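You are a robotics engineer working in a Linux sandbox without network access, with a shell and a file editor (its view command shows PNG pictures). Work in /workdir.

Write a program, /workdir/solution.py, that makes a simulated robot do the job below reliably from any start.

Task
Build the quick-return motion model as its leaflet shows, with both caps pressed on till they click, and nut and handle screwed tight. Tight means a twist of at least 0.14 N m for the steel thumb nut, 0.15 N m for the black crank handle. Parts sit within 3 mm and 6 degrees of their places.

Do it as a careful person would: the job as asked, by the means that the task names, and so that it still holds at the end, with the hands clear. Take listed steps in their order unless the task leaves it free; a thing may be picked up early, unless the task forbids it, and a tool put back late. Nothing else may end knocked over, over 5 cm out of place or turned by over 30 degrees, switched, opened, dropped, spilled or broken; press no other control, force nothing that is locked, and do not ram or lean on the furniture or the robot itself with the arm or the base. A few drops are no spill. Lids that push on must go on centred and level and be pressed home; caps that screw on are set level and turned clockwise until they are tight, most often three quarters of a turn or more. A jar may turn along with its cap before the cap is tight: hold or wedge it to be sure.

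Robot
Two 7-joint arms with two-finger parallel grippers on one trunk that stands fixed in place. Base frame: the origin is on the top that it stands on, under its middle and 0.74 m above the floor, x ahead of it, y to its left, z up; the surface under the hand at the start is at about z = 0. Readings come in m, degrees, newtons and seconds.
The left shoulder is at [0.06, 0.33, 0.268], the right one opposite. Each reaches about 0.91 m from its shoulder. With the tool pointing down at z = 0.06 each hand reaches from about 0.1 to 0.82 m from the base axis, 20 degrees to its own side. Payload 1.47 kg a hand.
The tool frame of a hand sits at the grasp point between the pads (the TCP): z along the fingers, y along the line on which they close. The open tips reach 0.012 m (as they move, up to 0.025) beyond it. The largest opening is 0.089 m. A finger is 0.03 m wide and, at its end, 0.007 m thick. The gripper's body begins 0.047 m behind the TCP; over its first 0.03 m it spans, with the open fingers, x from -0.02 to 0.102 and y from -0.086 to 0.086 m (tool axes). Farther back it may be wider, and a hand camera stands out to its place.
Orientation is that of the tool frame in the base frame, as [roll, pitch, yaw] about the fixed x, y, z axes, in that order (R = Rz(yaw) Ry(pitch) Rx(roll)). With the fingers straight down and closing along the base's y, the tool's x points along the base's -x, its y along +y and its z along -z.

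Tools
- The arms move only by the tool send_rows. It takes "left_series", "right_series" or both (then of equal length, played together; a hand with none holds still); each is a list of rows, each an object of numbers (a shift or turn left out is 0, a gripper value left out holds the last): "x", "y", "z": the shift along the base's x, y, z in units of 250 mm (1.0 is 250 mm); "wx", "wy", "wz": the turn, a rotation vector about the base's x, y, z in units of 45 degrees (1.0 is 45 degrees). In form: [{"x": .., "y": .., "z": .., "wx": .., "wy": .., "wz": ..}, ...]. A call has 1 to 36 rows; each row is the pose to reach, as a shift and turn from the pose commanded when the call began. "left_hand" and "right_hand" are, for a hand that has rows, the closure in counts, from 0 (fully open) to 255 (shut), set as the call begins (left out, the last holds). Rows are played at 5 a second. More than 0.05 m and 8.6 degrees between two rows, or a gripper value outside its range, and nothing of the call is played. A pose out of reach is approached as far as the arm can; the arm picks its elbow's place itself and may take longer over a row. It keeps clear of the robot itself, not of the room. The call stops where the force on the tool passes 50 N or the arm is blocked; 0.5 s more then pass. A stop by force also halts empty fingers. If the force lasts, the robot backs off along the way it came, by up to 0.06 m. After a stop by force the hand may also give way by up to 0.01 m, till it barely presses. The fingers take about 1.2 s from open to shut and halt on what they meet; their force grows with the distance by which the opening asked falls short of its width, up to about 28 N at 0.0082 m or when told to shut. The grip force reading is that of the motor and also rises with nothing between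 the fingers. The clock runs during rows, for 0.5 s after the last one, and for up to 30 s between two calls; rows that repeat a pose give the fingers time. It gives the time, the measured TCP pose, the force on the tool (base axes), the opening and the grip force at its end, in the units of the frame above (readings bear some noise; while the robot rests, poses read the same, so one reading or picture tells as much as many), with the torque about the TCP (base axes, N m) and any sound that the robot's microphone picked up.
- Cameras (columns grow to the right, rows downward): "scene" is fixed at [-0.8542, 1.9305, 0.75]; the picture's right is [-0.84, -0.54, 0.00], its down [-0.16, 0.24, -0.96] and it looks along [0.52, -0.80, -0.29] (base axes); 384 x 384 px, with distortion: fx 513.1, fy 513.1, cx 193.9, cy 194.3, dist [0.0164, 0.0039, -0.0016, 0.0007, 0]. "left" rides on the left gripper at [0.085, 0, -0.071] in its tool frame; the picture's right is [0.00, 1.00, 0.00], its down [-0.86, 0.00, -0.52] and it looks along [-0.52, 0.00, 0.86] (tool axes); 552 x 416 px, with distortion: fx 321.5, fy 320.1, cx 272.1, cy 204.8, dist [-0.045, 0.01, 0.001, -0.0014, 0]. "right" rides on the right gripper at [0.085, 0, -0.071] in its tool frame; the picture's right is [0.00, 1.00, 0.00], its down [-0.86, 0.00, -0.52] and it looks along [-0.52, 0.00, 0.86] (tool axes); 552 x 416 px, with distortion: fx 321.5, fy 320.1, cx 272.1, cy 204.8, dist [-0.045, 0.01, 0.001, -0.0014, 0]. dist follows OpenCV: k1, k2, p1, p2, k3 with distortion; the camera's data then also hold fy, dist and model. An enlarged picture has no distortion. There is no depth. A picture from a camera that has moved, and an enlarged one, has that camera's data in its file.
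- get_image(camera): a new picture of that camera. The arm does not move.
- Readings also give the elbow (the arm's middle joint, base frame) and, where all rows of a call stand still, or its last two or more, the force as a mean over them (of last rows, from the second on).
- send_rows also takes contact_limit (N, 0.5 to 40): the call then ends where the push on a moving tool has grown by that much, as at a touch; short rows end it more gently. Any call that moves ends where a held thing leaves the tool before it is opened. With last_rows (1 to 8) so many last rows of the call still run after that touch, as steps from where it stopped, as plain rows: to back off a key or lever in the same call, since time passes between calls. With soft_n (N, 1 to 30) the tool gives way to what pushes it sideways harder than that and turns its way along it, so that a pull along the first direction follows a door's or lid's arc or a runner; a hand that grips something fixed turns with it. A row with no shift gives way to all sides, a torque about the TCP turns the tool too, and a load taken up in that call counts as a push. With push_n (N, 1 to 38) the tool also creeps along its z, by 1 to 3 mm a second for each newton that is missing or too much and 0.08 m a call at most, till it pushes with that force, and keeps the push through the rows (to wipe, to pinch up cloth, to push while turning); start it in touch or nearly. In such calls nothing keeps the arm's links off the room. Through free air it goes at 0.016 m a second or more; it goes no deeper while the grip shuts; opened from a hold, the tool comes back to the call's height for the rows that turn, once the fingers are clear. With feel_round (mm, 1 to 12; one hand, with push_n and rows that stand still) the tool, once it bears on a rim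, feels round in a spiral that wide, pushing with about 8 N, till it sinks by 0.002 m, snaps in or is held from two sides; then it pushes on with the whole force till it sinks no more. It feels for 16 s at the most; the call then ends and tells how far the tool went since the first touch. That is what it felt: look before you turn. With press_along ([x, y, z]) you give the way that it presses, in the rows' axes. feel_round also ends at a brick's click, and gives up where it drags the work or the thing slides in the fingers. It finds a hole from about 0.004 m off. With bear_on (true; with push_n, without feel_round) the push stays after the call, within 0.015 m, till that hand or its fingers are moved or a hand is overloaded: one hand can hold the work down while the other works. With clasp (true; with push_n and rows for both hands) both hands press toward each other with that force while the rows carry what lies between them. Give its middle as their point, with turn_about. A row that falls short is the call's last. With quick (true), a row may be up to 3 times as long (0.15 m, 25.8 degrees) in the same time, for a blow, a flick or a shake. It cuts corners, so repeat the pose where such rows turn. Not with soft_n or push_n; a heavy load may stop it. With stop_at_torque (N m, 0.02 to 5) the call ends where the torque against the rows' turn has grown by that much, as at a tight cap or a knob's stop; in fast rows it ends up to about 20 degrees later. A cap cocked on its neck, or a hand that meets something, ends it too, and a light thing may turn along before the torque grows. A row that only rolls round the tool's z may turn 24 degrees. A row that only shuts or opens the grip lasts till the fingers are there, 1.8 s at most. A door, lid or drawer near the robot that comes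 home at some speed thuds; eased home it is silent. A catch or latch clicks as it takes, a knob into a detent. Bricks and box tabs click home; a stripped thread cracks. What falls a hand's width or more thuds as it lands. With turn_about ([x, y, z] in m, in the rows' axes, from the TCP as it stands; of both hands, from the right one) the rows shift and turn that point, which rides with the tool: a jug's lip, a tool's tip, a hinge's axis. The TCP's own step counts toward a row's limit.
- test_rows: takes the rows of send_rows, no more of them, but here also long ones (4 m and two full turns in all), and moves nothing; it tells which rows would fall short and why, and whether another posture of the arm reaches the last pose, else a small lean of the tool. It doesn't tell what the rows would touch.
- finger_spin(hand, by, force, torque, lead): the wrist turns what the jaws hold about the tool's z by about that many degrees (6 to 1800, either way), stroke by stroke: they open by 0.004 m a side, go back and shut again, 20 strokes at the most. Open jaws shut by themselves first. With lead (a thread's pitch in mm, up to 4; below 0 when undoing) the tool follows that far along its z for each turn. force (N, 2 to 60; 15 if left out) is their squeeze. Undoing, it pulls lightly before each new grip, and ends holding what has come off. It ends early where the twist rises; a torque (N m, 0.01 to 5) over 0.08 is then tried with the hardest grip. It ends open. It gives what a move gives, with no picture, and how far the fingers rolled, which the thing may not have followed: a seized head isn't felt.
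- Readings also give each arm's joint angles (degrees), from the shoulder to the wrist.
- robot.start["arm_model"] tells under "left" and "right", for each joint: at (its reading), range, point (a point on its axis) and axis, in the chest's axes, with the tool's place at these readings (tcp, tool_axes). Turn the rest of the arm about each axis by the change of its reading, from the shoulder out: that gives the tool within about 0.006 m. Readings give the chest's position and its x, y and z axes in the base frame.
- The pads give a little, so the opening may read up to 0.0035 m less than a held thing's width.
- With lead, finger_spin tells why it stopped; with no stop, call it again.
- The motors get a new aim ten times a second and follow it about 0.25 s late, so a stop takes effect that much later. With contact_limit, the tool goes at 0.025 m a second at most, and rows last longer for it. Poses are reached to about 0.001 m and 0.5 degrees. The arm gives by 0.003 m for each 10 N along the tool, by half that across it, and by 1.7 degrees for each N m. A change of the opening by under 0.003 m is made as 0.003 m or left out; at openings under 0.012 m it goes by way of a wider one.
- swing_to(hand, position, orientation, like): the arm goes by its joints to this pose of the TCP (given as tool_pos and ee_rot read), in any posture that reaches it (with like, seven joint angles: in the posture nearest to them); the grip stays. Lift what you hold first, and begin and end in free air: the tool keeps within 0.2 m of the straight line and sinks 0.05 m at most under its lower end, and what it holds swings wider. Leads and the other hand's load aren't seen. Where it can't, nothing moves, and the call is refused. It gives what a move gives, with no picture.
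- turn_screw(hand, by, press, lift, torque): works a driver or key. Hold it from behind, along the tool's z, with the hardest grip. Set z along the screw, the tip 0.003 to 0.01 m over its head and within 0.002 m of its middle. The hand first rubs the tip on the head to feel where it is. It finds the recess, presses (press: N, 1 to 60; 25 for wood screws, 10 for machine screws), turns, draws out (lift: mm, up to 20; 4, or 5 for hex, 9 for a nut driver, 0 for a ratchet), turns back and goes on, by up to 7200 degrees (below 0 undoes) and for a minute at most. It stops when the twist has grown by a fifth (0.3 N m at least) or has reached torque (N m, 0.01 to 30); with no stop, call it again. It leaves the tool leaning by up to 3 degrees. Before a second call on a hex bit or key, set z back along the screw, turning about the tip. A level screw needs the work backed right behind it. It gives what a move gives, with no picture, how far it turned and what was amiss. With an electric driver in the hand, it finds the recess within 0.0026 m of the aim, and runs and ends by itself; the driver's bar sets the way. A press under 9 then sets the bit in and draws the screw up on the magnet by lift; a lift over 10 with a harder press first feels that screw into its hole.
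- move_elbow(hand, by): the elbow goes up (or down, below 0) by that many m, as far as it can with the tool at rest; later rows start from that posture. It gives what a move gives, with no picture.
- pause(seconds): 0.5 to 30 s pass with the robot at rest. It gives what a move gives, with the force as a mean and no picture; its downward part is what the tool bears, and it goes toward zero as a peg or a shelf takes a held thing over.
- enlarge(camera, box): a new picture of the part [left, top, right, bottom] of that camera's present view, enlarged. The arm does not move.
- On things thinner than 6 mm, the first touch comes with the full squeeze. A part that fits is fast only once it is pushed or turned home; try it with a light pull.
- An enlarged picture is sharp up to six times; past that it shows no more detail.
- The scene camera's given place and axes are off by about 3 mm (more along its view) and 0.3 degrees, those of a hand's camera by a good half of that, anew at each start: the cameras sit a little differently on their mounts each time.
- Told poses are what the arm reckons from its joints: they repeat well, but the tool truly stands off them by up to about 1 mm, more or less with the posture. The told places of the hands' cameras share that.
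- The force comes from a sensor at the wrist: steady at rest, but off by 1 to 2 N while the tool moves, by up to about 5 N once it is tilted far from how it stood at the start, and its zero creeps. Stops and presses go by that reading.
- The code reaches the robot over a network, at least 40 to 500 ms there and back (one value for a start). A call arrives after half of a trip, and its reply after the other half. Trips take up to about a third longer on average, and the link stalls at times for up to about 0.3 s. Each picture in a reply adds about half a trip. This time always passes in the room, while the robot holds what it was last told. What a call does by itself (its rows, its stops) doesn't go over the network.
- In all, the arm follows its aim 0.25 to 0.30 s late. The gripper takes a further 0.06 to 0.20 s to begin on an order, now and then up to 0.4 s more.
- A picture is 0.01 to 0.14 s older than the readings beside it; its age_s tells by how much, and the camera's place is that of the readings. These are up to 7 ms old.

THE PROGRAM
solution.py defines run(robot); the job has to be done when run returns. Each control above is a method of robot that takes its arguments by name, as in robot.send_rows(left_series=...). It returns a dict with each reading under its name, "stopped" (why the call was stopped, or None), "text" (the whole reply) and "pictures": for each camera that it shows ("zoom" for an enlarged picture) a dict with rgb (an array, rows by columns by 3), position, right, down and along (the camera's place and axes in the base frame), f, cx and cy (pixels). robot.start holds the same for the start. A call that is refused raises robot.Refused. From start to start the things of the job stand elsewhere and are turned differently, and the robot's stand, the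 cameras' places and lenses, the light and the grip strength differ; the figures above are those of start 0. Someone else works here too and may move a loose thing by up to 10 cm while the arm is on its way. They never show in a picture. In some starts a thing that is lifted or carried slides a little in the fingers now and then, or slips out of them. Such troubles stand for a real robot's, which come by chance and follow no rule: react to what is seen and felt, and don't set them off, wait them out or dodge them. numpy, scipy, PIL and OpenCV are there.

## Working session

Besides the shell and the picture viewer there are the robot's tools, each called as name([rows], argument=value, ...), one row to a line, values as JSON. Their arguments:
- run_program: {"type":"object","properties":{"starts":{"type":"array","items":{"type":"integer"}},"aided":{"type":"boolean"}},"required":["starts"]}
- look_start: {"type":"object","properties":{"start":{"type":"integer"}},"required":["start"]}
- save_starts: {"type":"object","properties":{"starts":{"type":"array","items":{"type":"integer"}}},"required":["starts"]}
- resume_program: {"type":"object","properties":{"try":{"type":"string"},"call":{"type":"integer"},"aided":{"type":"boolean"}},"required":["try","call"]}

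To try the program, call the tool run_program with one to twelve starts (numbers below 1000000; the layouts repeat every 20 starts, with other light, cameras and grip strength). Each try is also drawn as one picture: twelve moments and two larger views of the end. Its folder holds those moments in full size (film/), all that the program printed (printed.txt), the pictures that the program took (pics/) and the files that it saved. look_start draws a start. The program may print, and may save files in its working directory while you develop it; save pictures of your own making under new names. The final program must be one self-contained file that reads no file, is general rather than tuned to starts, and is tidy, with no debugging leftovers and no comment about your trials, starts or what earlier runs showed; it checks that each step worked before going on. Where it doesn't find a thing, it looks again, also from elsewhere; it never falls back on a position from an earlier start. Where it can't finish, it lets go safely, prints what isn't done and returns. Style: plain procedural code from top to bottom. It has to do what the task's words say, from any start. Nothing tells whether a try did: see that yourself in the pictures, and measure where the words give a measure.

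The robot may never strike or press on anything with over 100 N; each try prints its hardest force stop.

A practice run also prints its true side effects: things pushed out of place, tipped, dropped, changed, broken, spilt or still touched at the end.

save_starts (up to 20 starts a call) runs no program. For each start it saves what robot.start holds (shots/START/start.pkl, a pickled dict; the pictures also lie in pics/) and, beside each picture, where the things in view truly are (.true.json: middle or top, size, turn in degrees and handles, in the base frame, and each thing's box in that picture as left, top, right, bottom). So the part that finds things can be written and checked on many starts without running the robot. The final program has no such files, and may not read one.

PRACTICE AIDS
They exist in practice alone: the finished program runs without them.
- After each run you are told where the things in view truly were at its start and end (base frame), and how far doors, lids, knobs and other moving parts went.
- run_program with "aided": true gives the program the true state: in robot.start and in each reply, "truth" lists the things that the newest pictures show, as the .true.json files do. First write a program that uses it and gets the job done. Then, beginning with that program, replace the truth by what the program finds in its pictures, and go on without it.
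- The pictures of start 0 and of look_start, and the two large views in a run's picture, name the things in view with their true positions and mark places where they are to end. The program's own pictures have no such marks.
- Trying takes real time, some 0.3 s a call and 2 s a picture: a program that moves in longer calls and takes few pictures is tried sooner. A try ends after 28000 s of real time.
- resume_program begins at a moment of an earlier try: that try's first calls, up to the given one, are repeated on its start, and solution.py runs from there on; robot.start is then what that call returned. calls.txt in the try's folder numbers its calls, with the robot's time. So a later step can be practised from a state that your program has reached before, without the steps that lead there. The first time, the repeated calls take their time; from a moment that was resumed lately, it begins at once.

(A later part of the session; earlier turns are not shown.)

```bash
cd /workdir && ls && wc -l src/* && cat dev/conf.py && cat dev/build.sh && cat src/35_search*
```

```text
__pycache__
data
dev
mont.py
pics
runs
shots
solution.py
src
start0
tab.py
v
   218 src/10_geom.py
   135 src/20_parts.py
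   149 src/30_fit.py
   337 src/35_search.py
   227 src/40_arm.py
   158 src/45_travel.py
   122 src/50_look.py
   239 src/55_stock.py
   209 src/60_grasp.py
   191 src/65_handle.py
   412 src/70_job.py
  2397 total
#!/bin/bash
cd /workdir; cat src/*.py "$@" > solution.py; python3 -m py_compile solution.py && wc -l solution.py
# ---------------------------------------------------------------- finding things in pictures

HUES = {"red": (1.0, -0.08, 16), "orange": (0.55, -0.6, 16), "yellow": (0.13, -0.75, 15), "brass": (0.2, -0.9, 15),
        "green": (-0.5, -0.42, 25), "blue": (-0.38, 0.42, 25), "sky": (-0.14, 0.14, 35), "wood": (0.2, -0.27, 22)}
DIRECTIONS = 8


def ramp(values, low, high):
    return np.clip((values - low) / (high - low), 0, 1)


def coarse(view):
    """The view at about a pixel a millimetre, with maps of its colours and of its edges by direction."""
    if view.coarse is None:
        ratio = min(1.0, (1.1 if view.distance > 300 else 1.8) * view.distance / view.focal)
        rgb = cv2.resize(view.rgb.astype(np.float32), None, fx=ratio, fy=ratio, interpolation=cv2.INTER_AREA)
        free = cv2.resize(view.free * 255, rgb.shape[1::-1], interpolation=cv2.INTER_AREA) == 255
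        small = make_view(rgb, view.camera, view.focal * ratio, (view.centre + 0.5) * ratio - 0.5, free.astype(np.uint8))
        small.scale = small.focal / view.distance
        logs = np.log(np.maximum(rgb, 0) + 5)
        small.chroma = logs[..., [0, 2]] - logs[..., 1:2]
        ground = cv2.resize(np.uint8(np.clip(rgb[..., 1], 0, 255)), None, fx=0.25, fy=0.25, interpolation=cv2.INTER_AREA)
        ground = cv2.resize(cv2.medianBlur(ground, int(7 * small.scale) * 2 + 1), rgb.shape[1::-1])
        small.lightness = (rgb[..., 1] + 5) / (ground + np.float32(5))
        gx, gy, bright = slopes(rgb, 0)
        xx, xy, yy = (gx * gx).sum(2), (gx * gy).sum(2), (gy * gy).sum(2)
        strength, angle = np.sqrt(xx + yy), np.arctan2(2 * xy, xx - yy) / 2
        sharp = np.maximum(strength - 0.6 * cv2.blur(strength, (9, 9)) - 0.3, 0)
        sharp = free * sharp / (sharp + 1 + 0.015 * bright)
        layers = [np.uint8(255 * sharp * ramp(np.abs(np.cos(angle - np.pi * i / DIRECTIONS)), 0.8, 0.95))
                  for i in range(DIRECTIONS)]
        small.edges = np.array([cv2.GaussianBlur(cv2.dilate(layer, np.ones((3, 3))), (0, 0), 0.8) for layer in layers])
        small.open, small.rgb = small.free.copy(), None
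        view.coarse = small
    return view.coarse


def likeness(small, colour):
    """How much each pixel of a coarse view looks like the colour, from 0 to 255."""
    if colour not in small.likeness:
        depth = np.hypot(small.chroma[..., 0], small.chroma[..., 1])
        if colour in HUES:
            red, blue, spread = HUES[colour]
            usual = float(np.hypot(red, blue))
            cosine = (small.chroma[..., 0] * red + small.chroma[..., 1] * blue) / (depth * usual + 1e-6)
            like = ramp(cosine, *np.cos(np.radians([1.6 * spread, 0.7 * spread])).tolist())
            like *= ramp(depth / usual, *((0.55, 0.75) if colour == "blue" else (0.3, 0.6)))
            like *= ramp(depth / usual, 2.2, 1.7) if colour in ("sky", "wood") else 1
        else:
            like = ramp(depth, 0.2, 0.09)
            like *= ramp(small.lightness, 0.85, 1.25) if colour == "white" else 1
            like = (0.5 + 0.5 * like) * ramp(depth, 0.3, 0.2) * ramp(small.lightness, 1.05, 0.7) if colour == "black" else like
        small.likeness[colour] = np.uint8(255 * like * small.open)
    return small.likeness[colour]


def draw_evenly(weights, count):
    """For each row of weights, the numbers of count entries, spread evenly by weight."""
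    totals = np.cumsum(weights + 1e-9, axis=1, dtype=float)
    rows = np.arange(len(weights))[:, None]
    marks = np.searchsorted((totals / totals[:, -1:] + rows).ravel(), rows + (np.arange(count) + 0.5) / count)
    return marks - rows * weights.shape[1]


def match_outlines(model, rotations, small, centre, shifts):
    """How well the model fits, for each rotation (rows) and each shift in pixels from the centre (columns)."""
    sight = unit(small.camera[:3, 3] - centre) @ rotations
    a, b = sight @ model.face_a.T > 0, sight @ model.face_b.T > 0
    across = np.sqrt(np.maximum(1 - (sight @ model.tangent.T) ** 2, 0))
    rim = draw_evenly(((a != b) + 0.3 * (a & b & model.crease)) * across * model.length, 48)
    skin = np.flatnonzero(model.coloured)[::1 + model.coloured.sum() // 400]
    skin = skin[draw_evenly(np.maximum(sight @ model.normal[skin].T, 0), 20)]
    outward = model.face_a[rim] + model.face_b[rim]
    outward = unit(outward - sight[:, None] * (outward * sight[:, None]).sum(2, keepdims=True))
    edge, ahead, inner, outer = [project(small, centre + (points - model.centre) @ rotations.transpose(0, 2, 1))[0]
                                 for points in (model.edge[rim], model.edge[rim] + model.tangent[rim], model.skin[skin],
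                                                (model.edge[rim] + 3.5 * outward)[:, ::3])]
    run = ahead - edge
    layer = np.round(np.arctan2(run[..., 0], -run[..., 1]) / np.pi * DIRECTIONS).astype(int) % DIRECTIONS
    low = np.floor(np.minimum(edge.min((0, 1)), outer.min((0, 1))) + shifts.min(0)).astype(int) - 9
    size = np.ceil(np.maximum(edge.max((0, 1)), outer.max((0, 1))) + shifts.max(0)).astype(int) + 9 - low
    maps = np.array([cv2.warpAffine(image, np.c_[np.eye(2), -low], size.tolist(), flags=cv2.INTER_NEAREST)
                     for image in (*small.edges, likeness(small, model.colour))]).ravel()
    steps = np.round(shifts).astype(int) @ (1, size[0])
    merit = np.zeros((len(rotations), len(shifts)), np.float32)
    for pixels, layers, weight in ((edge, layer, 1.0), (inner, DIRECTIONS, 0.5), (outer, DIRECTIONS, -0.2)):
        for cells in (np.round(pixels - low).astype(int) @ (1, size[0]) + layers * size.prod()).T:
            merit += maps[cells[:, None] + steps] * np.float32(weight / 255 / pixels.shape[1])
    return merit


def onto_level(view, pixels, level):
    """The points at the given height that show at the pixels."""
    rays = np.c_[(pixels - view.centre) / view.focal, np.ones(len(pixels))] @ view.camera[:3, :3].T
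    return view.camera[:3, 3] + rays * ((level - view.camera[2, 3]) / np.minimum(rays[:, 2], -1e-3))[:, None]


def likely_spots(kind, small, level, region):
    """Pixels where the middle of such a thing may be, in groups that are seen from nearly the same side."""
    model = kind.model
    window = (int(small.scale * np.clip(model.radius, 7, 30)) | 1,) * 2
    likely = cv2.blur(likeness(small, model.colour), window) > (25 if model.colour in HUES else 50)
    if kind.slab is None:
        likely &= cv2.dilate(small.edges.max(0), np.ones(window)) > 75
    stride = int(small.scale * (2.2 if kind.slab is None else 4.5))
    pixels = np.argwhere(likely[::stride, ::stride])[:, ::-1] * stride
    points = onto_level(small, pixels, level)
    wanted = region(points)
    pixels, points = pixels[wanted], points[wanted]
    cells = np.floor(pixels / (small.focal * (0.25 if kind.slab is None else 0.6))) @ (1, 100)
    return [(pixels[cells == cell], points[cells == cell]) for cell in np.unique(cells)]


def resting_turns(kind, rest):
    spins = kind.spins if abs(rest[2, 2]) > 0.5 else 1
    count = 1 if spins == 0 else int(np.clip(1.4 * kind.model.radius, 24, 240) / spins)
    return np.array([turn(Z, 360 / max(spins, 1) * i / count) @ rest for i in range(count)])


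def rough_poses(kind, view, floor, region):
    """The best matches of the thing as it may rest on the floor: rows of (merit, pose, view)."""
    small, model, found = coarse(view), kind.model, []
    for rest in kind.rests:
        rotations, level = resting_turns(kind, rest), floor - ((kind.cloud - model.centre) @ rest[2]).min()
        for pixels, points in likely_spots(kind, small, level, region):
            centre = points.mean(0)
            merit = match_outlines(model, rotations, small, centre, pixels - project(small, centre)[0])
            best = merit.max(0)
            for _ in range(3):
                spot = best.argmax()
                rotation = rotations[merit[:, spot].argmax()]
                found.append((best[spot], pose(points[spot] - rotation @ model.centre, rotation), view))
                best[np.linalg.norm(points - points[spot], axis=1) < 12] = -1
    return found


def best_tilt(kind, frame, view):
    """The best match among poses that are tilted, turned and shifted a little from the given one."""
    small, model = coarse(view), kind.model
    half = np.diff(model.bounds, axis=0)[0] / 2
    limits = np.minimum(np.array([18, 20, 6]) / np.array([max(half[1:]), max(half[::2]), max(half[:2])]), 0.8)
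    draws = np.random.default_rng(0).uniform(-1, 1, (700, 3))
    draws = np.vstack([np.zeros(3), draws[np.linalg.norm(draws[:, :2], axis=1) < 1] * (1, 1, kind.spins > 0)])
    rotations = frame[:3, :3] @ Rotation.from_rotvec(draws * limits).as_matrix()
    shifts = np.array(list(itertools.product(range(-4, 5), repeat=2))) * round(small.scale)
    centre = place(frame, model.centre)
    merit = match_outlines(model, rotations, small, centre, shifts)
    merit -= 0.06 * np.linalg.norm(draws[:, :2], axis=1, keepdims=True)
    row, column = np.unravel_index(merit.argmax(), merit.shape)
    centre = onto_level(small, project(small, centre)[0] + shifts[[column]], centre[2])[0]
    return merit.max(), pose(centre - rotations[row] @ model.centre, rotations[row])


def cover_of(small, points, grow):
    """The pixels of a coarse view on which the points fall, with the gaps between them closed."""
    cover = np.zeros(small.free.shape, np.uint8)
    pixels = np.round(project(small, points)[0]).astype(int)
    pixels = pixels[((pixels >= 0) & (pixels < cover.shape[::-1])).all(1)]
    cover[pixels[:, 1], pixels[:, 0]] = 1
    return cv2.dilate(cover, np.ones((int(2 * grow * small.scale) | 1,) * 2)) > 0


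def explain(views, thing):
    """Takes a thing that has been found out of the maps in which the others are sought."""
    model, slab = thing.kind.model, thing.kind.slab
    points = np.vstack([model.edge, model.skin])
    points = points if slab is None else points[points[:, 2] > slab[1, 2] + 0.1]
    for small in map(coarse, views):
        cover = cover_of(small, place(thing.pose, points), 1.2)
        small.edges[:, cover] //= 3
        if slab is not None:
            small.edges[:, cover_of(small, place(thing.pose, model.edge), 2.5)] //= 2
        small.open[cover] = 0
        small.likeness.clear()


def distinct(m):
    """The lengths of matched edge points, shared among those that lie on one edge of the picture."""
    pixels = m.pixels / m.scale
    crowd = np.array([m.length[near].sum() for near in cKDTree(pixels).query_ball_point(pixels, 0.9)])
    return m.length / np.maximum(crowd / 1.8, 1)


def support(model, frame, views, others=()):
    """How well the pictures bear the pose out, from 0 to 1: by edges all round and by colour."""
    total, weights, colours, seen, evidence = 0.0, 1e-3, [[]], 0.0, 0.0
    for view in views:
        index, outline = edges_in_view(model, frame, view, others)
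        if len(index) < 6:
            continue
        small, m = coarse(view), match_edges(model, frame, view, index, 0.6)
        rim = project(small, m.points)[0]
        met = m.clear * np.exp(-0.5 * (m.miss / (0.25 + 0.6 / m.scale)) ** 2) * (0.4 + 0.6 * sample(small.open, rim))
        lengths = m.length * np.where(outline, 1.0, 0.4)
        outward = (model.face_a[index] + model.face_b[index]) @ frame[:3, :3].T
        out = m.direction * np.sign((m.direction * outward).sum(1, keepdims=True)) @ view.camera[:3, :3]
        sector = (np.arctan2(out[:, 1], out[:, 0]) / np.pi * 4 + 4).astype(int) % 8
        shares = lengths / (np.bincount(sector, lengths)[sector] + 3) ** 0.65
        total, weights = total + met @ shares, weights + shares.sum()
        evidence += distinct(m) @ (met - 0.3)
        facing = ((place(inverse(frame), view.camera[:3, 3]) - model.skin) * model.normal).sum(1) > 0
        skin = np.flatnonzero(facing & model.coloured)
        skin = skin[::1 + len(skin) // 200]
        skin = skin[visible(model, frame, view, model.skin[skin], others)]
        if len(skin):
            colours.append(sample(likeness(small, model.colour), project(small, place(frame, model.skin[skin]))[0]) / 255)
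            seen = max(seen, sample(view.free, project(view, place(frame, model.edge[::7]))[0]).mean())
    colours = np.concatenate(colours)
    fit = Record(edges=total / weights, colour=colours.mean() if len(colours) else 0.0, seen=seen, evidence=evidence)
    fit.score = fit.edges * (0.4 + 0.6 * ramp(fit.colour, 0, 0.6)) * ramp(seen, 0, 0.6)
    return fit


def same_pose(kind, a, b, distance, angle):
    if np.linalg.norm(place(a, kind.model.centre) - place(b, kind.model.centre)) > distance:
        return False
    return min(turn_size((a @ alike)[:3, :3] @ b[:3, :3].T) for alike in kind.alike) < angle


def floor_under(things, points):
    """The height of the table or of the board under each point."""
    heights = np.zeros(len(points))
    for thing in things:
        if thing.kind.slab is not None:
            over = (np.abs(place(inverse(thing.pose), points)[:, :2]) < thing.kind.slab[1, :2] - 1).all(1)
            heights[over] = thing.kind.slab[1, 2]
    return heights


def over_model(things, points):
    return floor_under(things, points) == BOARD_TOP


def height_over_floor(things, kind, frame):
    points = place(frame, kind.cloud)
    return (points[:, 2] - floor_under(things, points)).min()


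def dropped(things, kind, frame, view):
    """The pose moved along the line of sight till the thing touches the table or a board."""
    sight = place(frame, kind.model.centre) - view.camera[:3, 3]
    for _ in range(2):
        frame = shifted(frame, -sight / sight[2] * height_over_floor(things, kind, frame))
    return frame


def fitted(things, kind, frame, view, views, lean):
    """A rough pose from one view, fitted to all the views and scored; lean is how much it may tilt."""
    perched = over_model(things, place(frame, [kind.model.centre]))[0]
    frame = frame if perched else dropped(things, kind, frame, view)
    frame = refine(kind.model, frame, [view], (3, 1.5), prior=belief(frame, (9, 9, 0.3), (lean, lean, 20)))
    frame = frame if perched else dropped(things, kind, frame, view)
    sight, found = view.camera[:3, 3] - place(frame, kind.model.centre), []
    for lift in (0,) if kind.fixed else (0, -6, 6) if perched else (0, 9):
        guess = shifted(frame, lift * sight / sight[2])
        guess = refine(kind.model, guess, views, (3, 1.5, 0.8, 0.5),
                       prior=belief(guess, (9, 9, 0.5 if kind.fixed else 2.5), (lean, lean, 20)))
        fit, height = support(kind.model, guess, views), height_over_floor(things, kind, guess)
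        fit.score *= (0.93 if lean > 1 else 1) * (0.85 if guess[2, 2] < 0 and not kind.flips else 1)
        fit.score *= 1 if perched else ramp(height, -12, -2.5) * (0.7 + 0.3 * ramp(height, 20, 11))
        found.append(Record(kind=kind, pose=guess, fit=fit, placed=False))
    return max(found, key=lambda thing: thing.fit.score)


def candidates(things, kind, views, region, count):
    """Poses of such a thing that the pictures suggest, fitted and scored, best first."""
    rough, kept = [], []
    for view, floor in itertools.product(views, (0,) if kind.fixed else (TRAY_TOP, BOARD_TOP, 30, 45)):
        rough += rough_poses(kind, view, floor,
                             lambda points: region(points) & (over_model(things, points) == (floor > TRAY_TOP)))
    rough.sort(key=lambda row: -row[0])
    for row in rough:
        if row[0] > 0.6 * rough[0][0] and len(kept) < count and \
                not any(same_pose(kind, row[1], other[1], max(10, kind.model.radius / 3), 40) for other in kept):
            kept.append(row)
    found = []
    for merit, frame, view in kept:
        near = [other for other in views if sample(other.free, project(other, place(frame, kind.cloud[::50]))[0]).any()]
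        found.append(fitted(things, kind, frame, view, near, 0.3))
        if not kind.fixed:
            better, frame = best_tilt(kind, frame, view)
            if better > 0.8 * rough[0][0]:
                found.append(fitted(things, kind, frame, view, near, 20))
    return sorted(found, key=lambda thing: -thing.fit.score)


def best_twin(kind, frame, views):
    """Of the pose and those that have nearly the same outline, the one that the views bear out best."""
    def merit(guess):
        prior = belief(guess, (1.5, 1.5, 0.5), (1, 1, 2))
        fits = [support(kind.model, refine(kind.model, guess, [view], (1.5, 0.7, 0.4), prior=prior), [view]) for view in views]
        return sum(fit.edges * fit.evidence for fit in fits)

    twins = [refine(kind.model, frame @ twin, views, (3, 1.5, 0.8, 0.5), prior=belief(frame @ twin, (4, 4, 1), (2, 2, 3)))
             for twin in kind.twins]
    return max([frame] + twins, key=merit) if twins else frame


def fittings_of(tray, views):
    """The wooden rests and the pin holder of a parts board, in the arrangement that the pictures show."""
    def woodenness(fittings):
        tops = np.vstack([place(thing.pose, thing.kind.cloud[thing.kind.cloud[:, 2] > 9]) for thing in fittings])
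        return np.max([sample(likeness(small, "wood"), project(small, tops)[0]) for small in map(coarse, views)], 0).mean()

    return max(([Record(kind=kind, pose=tray.pose @ alike @ pose((*at, TRAY_TOP)), placed=False) for kind, at in fittings]
                for fittings in TRAY_FITTINGS for alike in TRAY.alike), key=woodenness)


def find_leaflet(views, middle):
    """The pose of the middle of the leaflet's front foot, from its foot line and the lower ends of its sides."""
    upward, half = turn(Y, LEAFLET_LEAN) @ Z, LEAFLET_WIDTH / 2
    foot = np.linspace(-half, half, 28)[:, None] * Y
    sides = np.array([side * half * Y + height * upward for side in (-1, 1) for height in range(6, 60, 9)])
    points, runs = np.vstack([foot, sides]), np.vstack([np.tile(Y, (len(foot), 1)), np.tile(upward, (len(sides), 1))])

    def merit(frame, shifts):
        met = np.zeros((len(shifts), len(points)))
        for small in map(coarse, views):
            world = place(frame, points) + shifts[:, None]
            pixels = project(small, world)[0]
            run = project(small, world + runs @ frame[:3, :3].T)[0] - pixels
            layer = np.round(np.arctan2(run[..., 0], -run[..., 1]) / np.pi * DIRECTIONS).astype(int) % DIRECTIONS
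            cells = np.clip(np.round(pixels), 0, np.array(small.free.shape[::-1]) - 1).astype(int)
            met = np.maximum(met, small.edges[layer, cells[..., 1], cells[..., 0]])
        return met.mean(1) - 0.3 * shifts[:, 0]

    frame = pose((560, middle, 0))
    for turns, ahead, aside in ((range(-12, 13), range(-70, 70, 2), range(-200, 201, 40)),
                                ((-0.5, 0, 0.5), range(-12, 5), range(-60, 61, 2))):
        shifts = np.array(list(itertools.product(ahead, aside, [0])), float)
        frames = [frame @ pose(axes=turn(Z, angle)) for angle in turns]
        merits = np.array([merit(turned, shifts @ turned[:3, :3].T) for turned in frames])
        row, column = np.unravel_index(merits.argmax(), merits.shape)
        frame = frames[row] @ pose(shifts[column])
    return frame
```

```bash
cd /workdir && cat src/55_stock* && cat dev/n1.py dev/n2.py
```

```text
# ---------------------------------------------------------------- knowing where things are

PARTS = (WHEEL, ARM, RAM, DOUBLE_ARROW, CURVED_ARROW, PIN, BLOCK, RAIL, RAIL, LINK, HANDLE, CAP, CAP, NUT)
SURE = 0.33


def new_cell(robot):
    cell = Record(robot=robot, hands=[new_hand(name, robot.start) for name in ("left", "right")], wall=-450.0,
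                  leaflet=pose((515, 0, 0)), leaflet_reach=700.0, middle=0.0, heard="", misses=0, spots=[], latest=None,
                  mast=pose(axes=turn(Z, robot.start.get("head pan, tilt", (0, 0))[0])),
                  board=Record(kind=BOARD, pose=None, placed=False),
                  things=[Record(kind=kind, pose=None, placed=False) for kind in PARTS])
    cell.things.append(cell.board)
    take_readings(cell, robot.start)
    centres, radii, _ = arm_balls(cell.hands[1], cell.hands[1].joints)
    cell.wall = min(cell.wall, (centres[:, 1] - radii).min() - 12)
    return cell


def middle_of(thing):
    return place(thing.pose, thing.kind.model.centre)


def holder_of(cell, thing):
    return next((hand for hand in cell.hands if hand.load is thing), None)


def viewpoint(target, yaw, slant, distance, aim=8.0):
    """The tool's pose for seeing the target from the side given by yaw, aim degrees above the picture's middle."""
    axes = pointing_down(yaw, 31 - aim - slant)
    return pose(target + distance * turn(Z, yaw) @ turn(Y, slant) @ Z - axes @ LENS, axes)


def overview(cell, hand, x, y, yaw=0.0):
    """A list with a picture of the table round a point, or an empty one if the hand can't get there."""
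    if not travel(cell, hand, viewpoint(np.array([x, y, 0]), yaw, 0, 420, 0)):
        return []
    view = photograph(cell, hand, place(pose((x, y, 0), turn(Z, yaw)), [(-230, -200, 0), (210, 200, 0)]), 0, 2.2)
    if not hand.calibrated:
        calibrate(hand, view)
    blank_out_robot(cell, hand, view)
    return [view]


def overviews(cell, spots):
    views = []
    for x, y, yaw in spots:
        for hand in sorted(cell.hands, key=lambda hand: -y * hand.outward):
            picture = overview(cell, hand, x, y, yaw)
            views += picture
            if picture:
                break
    return views


def on_table(cell, points):
    """Which points lie where a loose part can be: not under the leaflet, the walls or the robot's feet."""
    local = place(inverse(cell.leaflet), points)
    feet = np.min([np.linalg.norm((points - hand.points[0])[:, :2], axis=1) for hand in cell.hands], axis=0)
    return (((local[:, 0] < -7) | (np.abs(local[:, 1]) > cell.leaflet_reach)) & (points[:, 0] > -100) & (feet > 62)
            & (points[:, 0] < 725) & (points[:, 1] > cell.wall) & (points[:, 1] < cell.middle + 750))


def move_board(cell, frame):
    """Takes a new pose for the motion board; what has been put on it goes along."""
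    for thing in cell.things:
        if thing.placed:
            thing.pose = frame @ inverse(cell.board.pose) @ thing.pose
    cell.board.pose = frame


def find_board(cell, views):
    found = candidates([], BOARD, views, lambda points: (points[:, 0] > 120) & (points[:, 0] < 560), 3)
    if found and found[0].fit.score > 0.25:
        move_board(cell, found[0].pose)
    return bool(found) and found[0].fit.score > 0.25


def take_stock(cell):
    """Looks over the table and finds the boards, the leaflet and, roughly, the parts."""
    views = []
    for x, yaw, offsets in ((380, 0, (-330, 330, -110, 110)), (320, 25, (-220, 220, 0))):
        views += overviews(cell, [(x, y, yaw) for y in offsets])
        if find_board(cell, views):
            break
    else:
        return False
    cell.middle = cell.board.pose[1, 3]
    cell.wall = cell.middle - 630
    views += overviews(cell, [(380, y, 0) for y in cell.middle + np.array([-400, 400]) if abs(y) > 430]
                       + [(290, cell.middle + y, 0) for y in (-430, 430, -190, 190)])
    explain(views, cell.board)
    for side in (-1, 1):
        found = candidates([], TRAY, views, lambda points: (points[:, 0] > 200) & (points[:, 0] < 500)
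                           & ((points[:, 1] - cell.middle) * side > 170), 4)
        if found and found[0].fit.score > 0.25:
            for thing in [found[0]] + fittings_of(found[0], views):
                cell.things.append(thing)
                explain(views, thing)
    cell.leaflet, cell.leaflet_reach = find_leaflet(views, cell.middle), LEAFLET_WIDTH / 2 + 12

    def region(points):
        return (on_table(cell, points) & (points[:, 0] > 120) & (points[:, 0] < 590)
                & (np.abs(points[:, 1] - cell.middle) < 600) & ~over_model(standing(cell), points))

    for least in (0.45, 0.38):
        for kind, parts in itertools.groupby([thing for thing in cell.things if thing.pose is None], lambda thing: thing.kind):
            for thing, lead in zip(parts, leads(cell, kind, views, region)):
                if min(lead.fit.score, support(kind.model, lead.pose, views).score) > least:
                    thing.pose = lead.pose
                    explain(views, thing)
    for thing in cell.things:
        if thing.pose is None and not follow_leads(cell, thing, views, region):
            locate(cell, thing)
    return True


def leads(cell, kind, views, region):
    """The likeliest poses of such a thing, each at another place."""
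    found = []
    for lead in candidates(standing(cell), kind, views, region, 8):
        if lead.fit.score > 0.12 and all(np.linalg.norm(middle_of(lead) - middle_of(other)) > 12 for other in found):
            found.append(lead)
    return found


def in_sight(thing, views):
    points = place(thing.pose, thing.kind.cloud[::20])
    return [view for view in views if sample(view.free, project(view, points)[0]).mean() > 0.1]


def account_for_others(cell, sought, views):
    """Fits the other known things to the views, and takes those that are borne out off the search."""
    for thing in standing(cell):
        near = in_sight(thing, views) if thing is not sought else []
        if near and not thing.kind.fixed and not thing.placed:
            frame = refine(thing.kind.model, thing.pose, near, (3, 1.5, 0.7), prior=belief(thing.pose, (3, 3, 2), (3, 3, 5)))
            if support(thing.kind.model, frame, near).score < SURE:
                continue
            thing.pose = frame
        if near and (not thing.placed or thing.kind.model.colour == sought.kind.model.colour):
            explain(near, thing)


def share_in_view(hand, tool, points):
    """The share of the points that the camera sees past the fingers and the held part."""
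    points = place(inverse(tool), points)
    pixels = project(whole_view(hand, np.eye(4)), points)[0]
    rays = (points + np.linspace(0, 0.7, 20)[:, None, None] * (hand.mount[:3, 3] - points)).reshape(-1, 3)
    gaps = box_gaps(hand_boxes(round(hand.width))[:8], rays)
    if hand.load is not None:
        gaps = np.minimum(gaps, box_gaps(hand.load.kind.model.bounds[None], place(inverse(hand.in_hand), rays)))
    return ((gaps.reshape(20, -1).min(0) > 2) & (pixels > 8).all(1) & (pixels < PICTURE - 8).all(1)).mean()


def two_views(cell, options, points, margin, detail):
    """Pictures of the points from two sides, taken from the best of the options: rows of (merit, hand, tool pose)."""
    centre, views = points.mean(0), []
    around = surroundings(standing(cell), centre)
    while options and len(views) < 2:
        _, hand, stop = options.pop(int(np.argmax([option[0] for option in options])))
        if is_free(around, hand, shifted(stop, -6 * Z), 4) and travel(cell, hand, stop):
            views.append(look(cell, hand, points, margin, detail))
            spreads = [angle_between(camera_of(other, tool)[:3, 3] - centre, views[-1].camera[:3, 3] - centre)
                       for _, other, tool in options]
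            options = [(merit + min(spread, 30) / 40 - 0.3 * (other is not hand), other, tool)
                       for spread, (merit, other, tool) in zip(spreads, options) if spread > 12]
    return views


def close_views(cell, points, margin, detail):
    """Pictures of the points from above and from a slant."""
    centre, options = (points.min(0) + points.max(0)) / 2, []
    for hand, yaw, slant, distance in itertools.product(cell.hands, range(-150, 151, 30), (2, 18, 34), (210, 280)):
        away = centre - hand.points[0]
        if np.linalg.norm(away) < 850:
            for aim in (8, 24):
                stop = viewpoint(centre, heading(away) + yaw, slant, distance, aim)
                options.append((2 * share_in_view(hand, stop, points[::1 + len(points) // 16]) - (hand.load is not None)
                                - abs(yaw) / 400 - slant / 200 - distance / 300 - aim / 100 - np.linalg.norm(away) / 1000,
                                hand, stop))
    return two_views(cell, options, points, margin, detail)


def recognise(cell, thing, views):
    """The best fit of the part near its expected place; a small one that fits badly is tried leaning to all sides."""
    kind, things, centre = thing.kind, standing(cell), middle_of(thing)
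    found = candidates(things, kind, views, lambda points: np.linalg.norm((points - centre)[:, :2], axis=1) < 34, 6)
    best = max(found + [fitted(things, kind, thing.pose, views[0], views, 20)], key=lambda lead: lead.fit.score)
    if best.fit.score < 0.45 and kind.model.radius < 25:
        leans = [turn(Z, angle) @ turn(Y, 28) @ rest for rest in kind.rests for angle in range(0, 360, 60)]
        found = [fitted(things, kind, pose(middle_of(best) - axes @ kind.model.centre, axes), views[0], views, 20)
                 for axes in leans]
    return max(found + [best], key=lambda lead: lead.fit.score)


def inspect(cell, thing):
    """Looks closely at the place where the part is thought to be, and again if it lies otherwise; tells if it is there."""
    for _ in range(3):
        centre, views = middle_of(thing), close_views(cell, place(thing.pose, thing.kind.cloud[::10]), 32, 3.5)
        if not views:
            return False
        account_for_others(cell, thing, views)
        best = recognise(cell, thing, views)
        if best.fit.score < SURE:
            return False
        thing.pose = best_twin(thing.kind, best.pose, views)
        if np.linalg.norm(middle_of(thing) - centre) < 12:
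            break
    return True


def follow_leads(cell, thing, views, region):
    """Inspects the places where the views suggest that the part is; tells whether it was at one of them."""
    for lead in leads(cell, thing.kind, views, region)[:4]:
        thing.pose = lead.pose
        if inspect(cell, thing):
            explain(views, thing)
            return True
    thing.pose = None
    return False


def locate(cell, thing):
    """Measures where a loose part is; looks ever more widely if it isn't where it was last seen."""
    last = thing.pose
    if last is not None and inspect(cell, thing):
        return True
    x, y = (380, cell.middle) if last is None else place(last, thing.kind.model.centre)[:2]
    for spots in ([(np.clip(x + 30, 270, 480), y, 0)],
                  [(380, cell.middle + y, 0) for y in (-400, -140, 140, 400)],
                  [(x, cell.middle + y, yaw) for x, yaw in ((290, 30), (500, -30)) for y in (-420, -210, 0, 250, 520)]):
        views, thing.pose = overviews(cell, spots), None
        account_for_others(cell, thing, views)
        if follow_leads(cell, thing, views, functools.partial(on_table, cell)):
            return True
    return False
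exec(open('/workdir/dev/lib.py').read())
d=kept('/workdir/runs/029_start3/k0074_insp_thumb_nut.pkl'); cell=d.cell; th=cell.things[d.index]; vs=d.views; kind=NUT
account_for_others(cell,th,vs)
c=place(d.pose,kind.model.centre); print(c,[ (np.array(t['centre'])*1000,t.get('tilt')) for t in d.truth if 'nut' in t['name']])
res=[]; t0=time.time()
for tl in (20,42,138,160):
  for a in range(0,360,30):
    R=turn(Z,a)@turn(Y,tl); g=pose(c-R@kind.model.centre,R)
    g=refine(kind.model,g,vs,(4,2.5,1.5,0.8,0.5),prior=belief(g,(5,5,3),(20,20,20))); f=support(kind.model,g,vs); res.append((f.score,f.edges,tl,a,g))
print(time.time()-t0)
res.sort(key=lambda r:-r[0])
for r in res[:8]: print('%.2f %.2f'%r[:2],r[2:4],'tilt %.0f head %.0f'%(tilt(r[4]),heading(r[4][:3,2])),place(r[4],kind.model.centre))
def crop(v,im,k): 
    p=(project(v,c)[0]*k).astype(int); return im[max(p[1]-260,0):p[1]+260,max(p[0]-260,0):p[0]+260]
sheet([crop(v,draw(v,it,5),5) for it in ([],[(kind.model,res[0][4])]) for v in vs])
exec(open('/workdir/dev/lib.py').read())
for pat in sys.argv[1:]:
  for f in sorted(glob.glob('/workdir/runs/'+pat)):
    d=kept(f); cell=d.cell; th=cell.things[d.index]; vs=d.views; kind=th.kind
    if th.pose is None or not vs: continue
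    account_for_others(cell,th,vs); t0=time.time(); b=recognise(cell,th,vs); p=best_twin(kind,b.pose,vs); c=place(p,kind.model.centre)
    tr=[t for t in d.truth if NAMES.get(t['name']) is kind]; t=min(tr,key=lambda t:np.linalg.norm(np.array(t['centre'])*1000-c)) if tr else None
    print(f[14:],'s%.2f'%b.fit.score,'tilt %.0f'%tilt(p),t and (t.get('tilt'),(c-np.array(t['centre'])*1000).round(1).tolist()),'%.1fs'%(time.time()-t0),flush=True)
```

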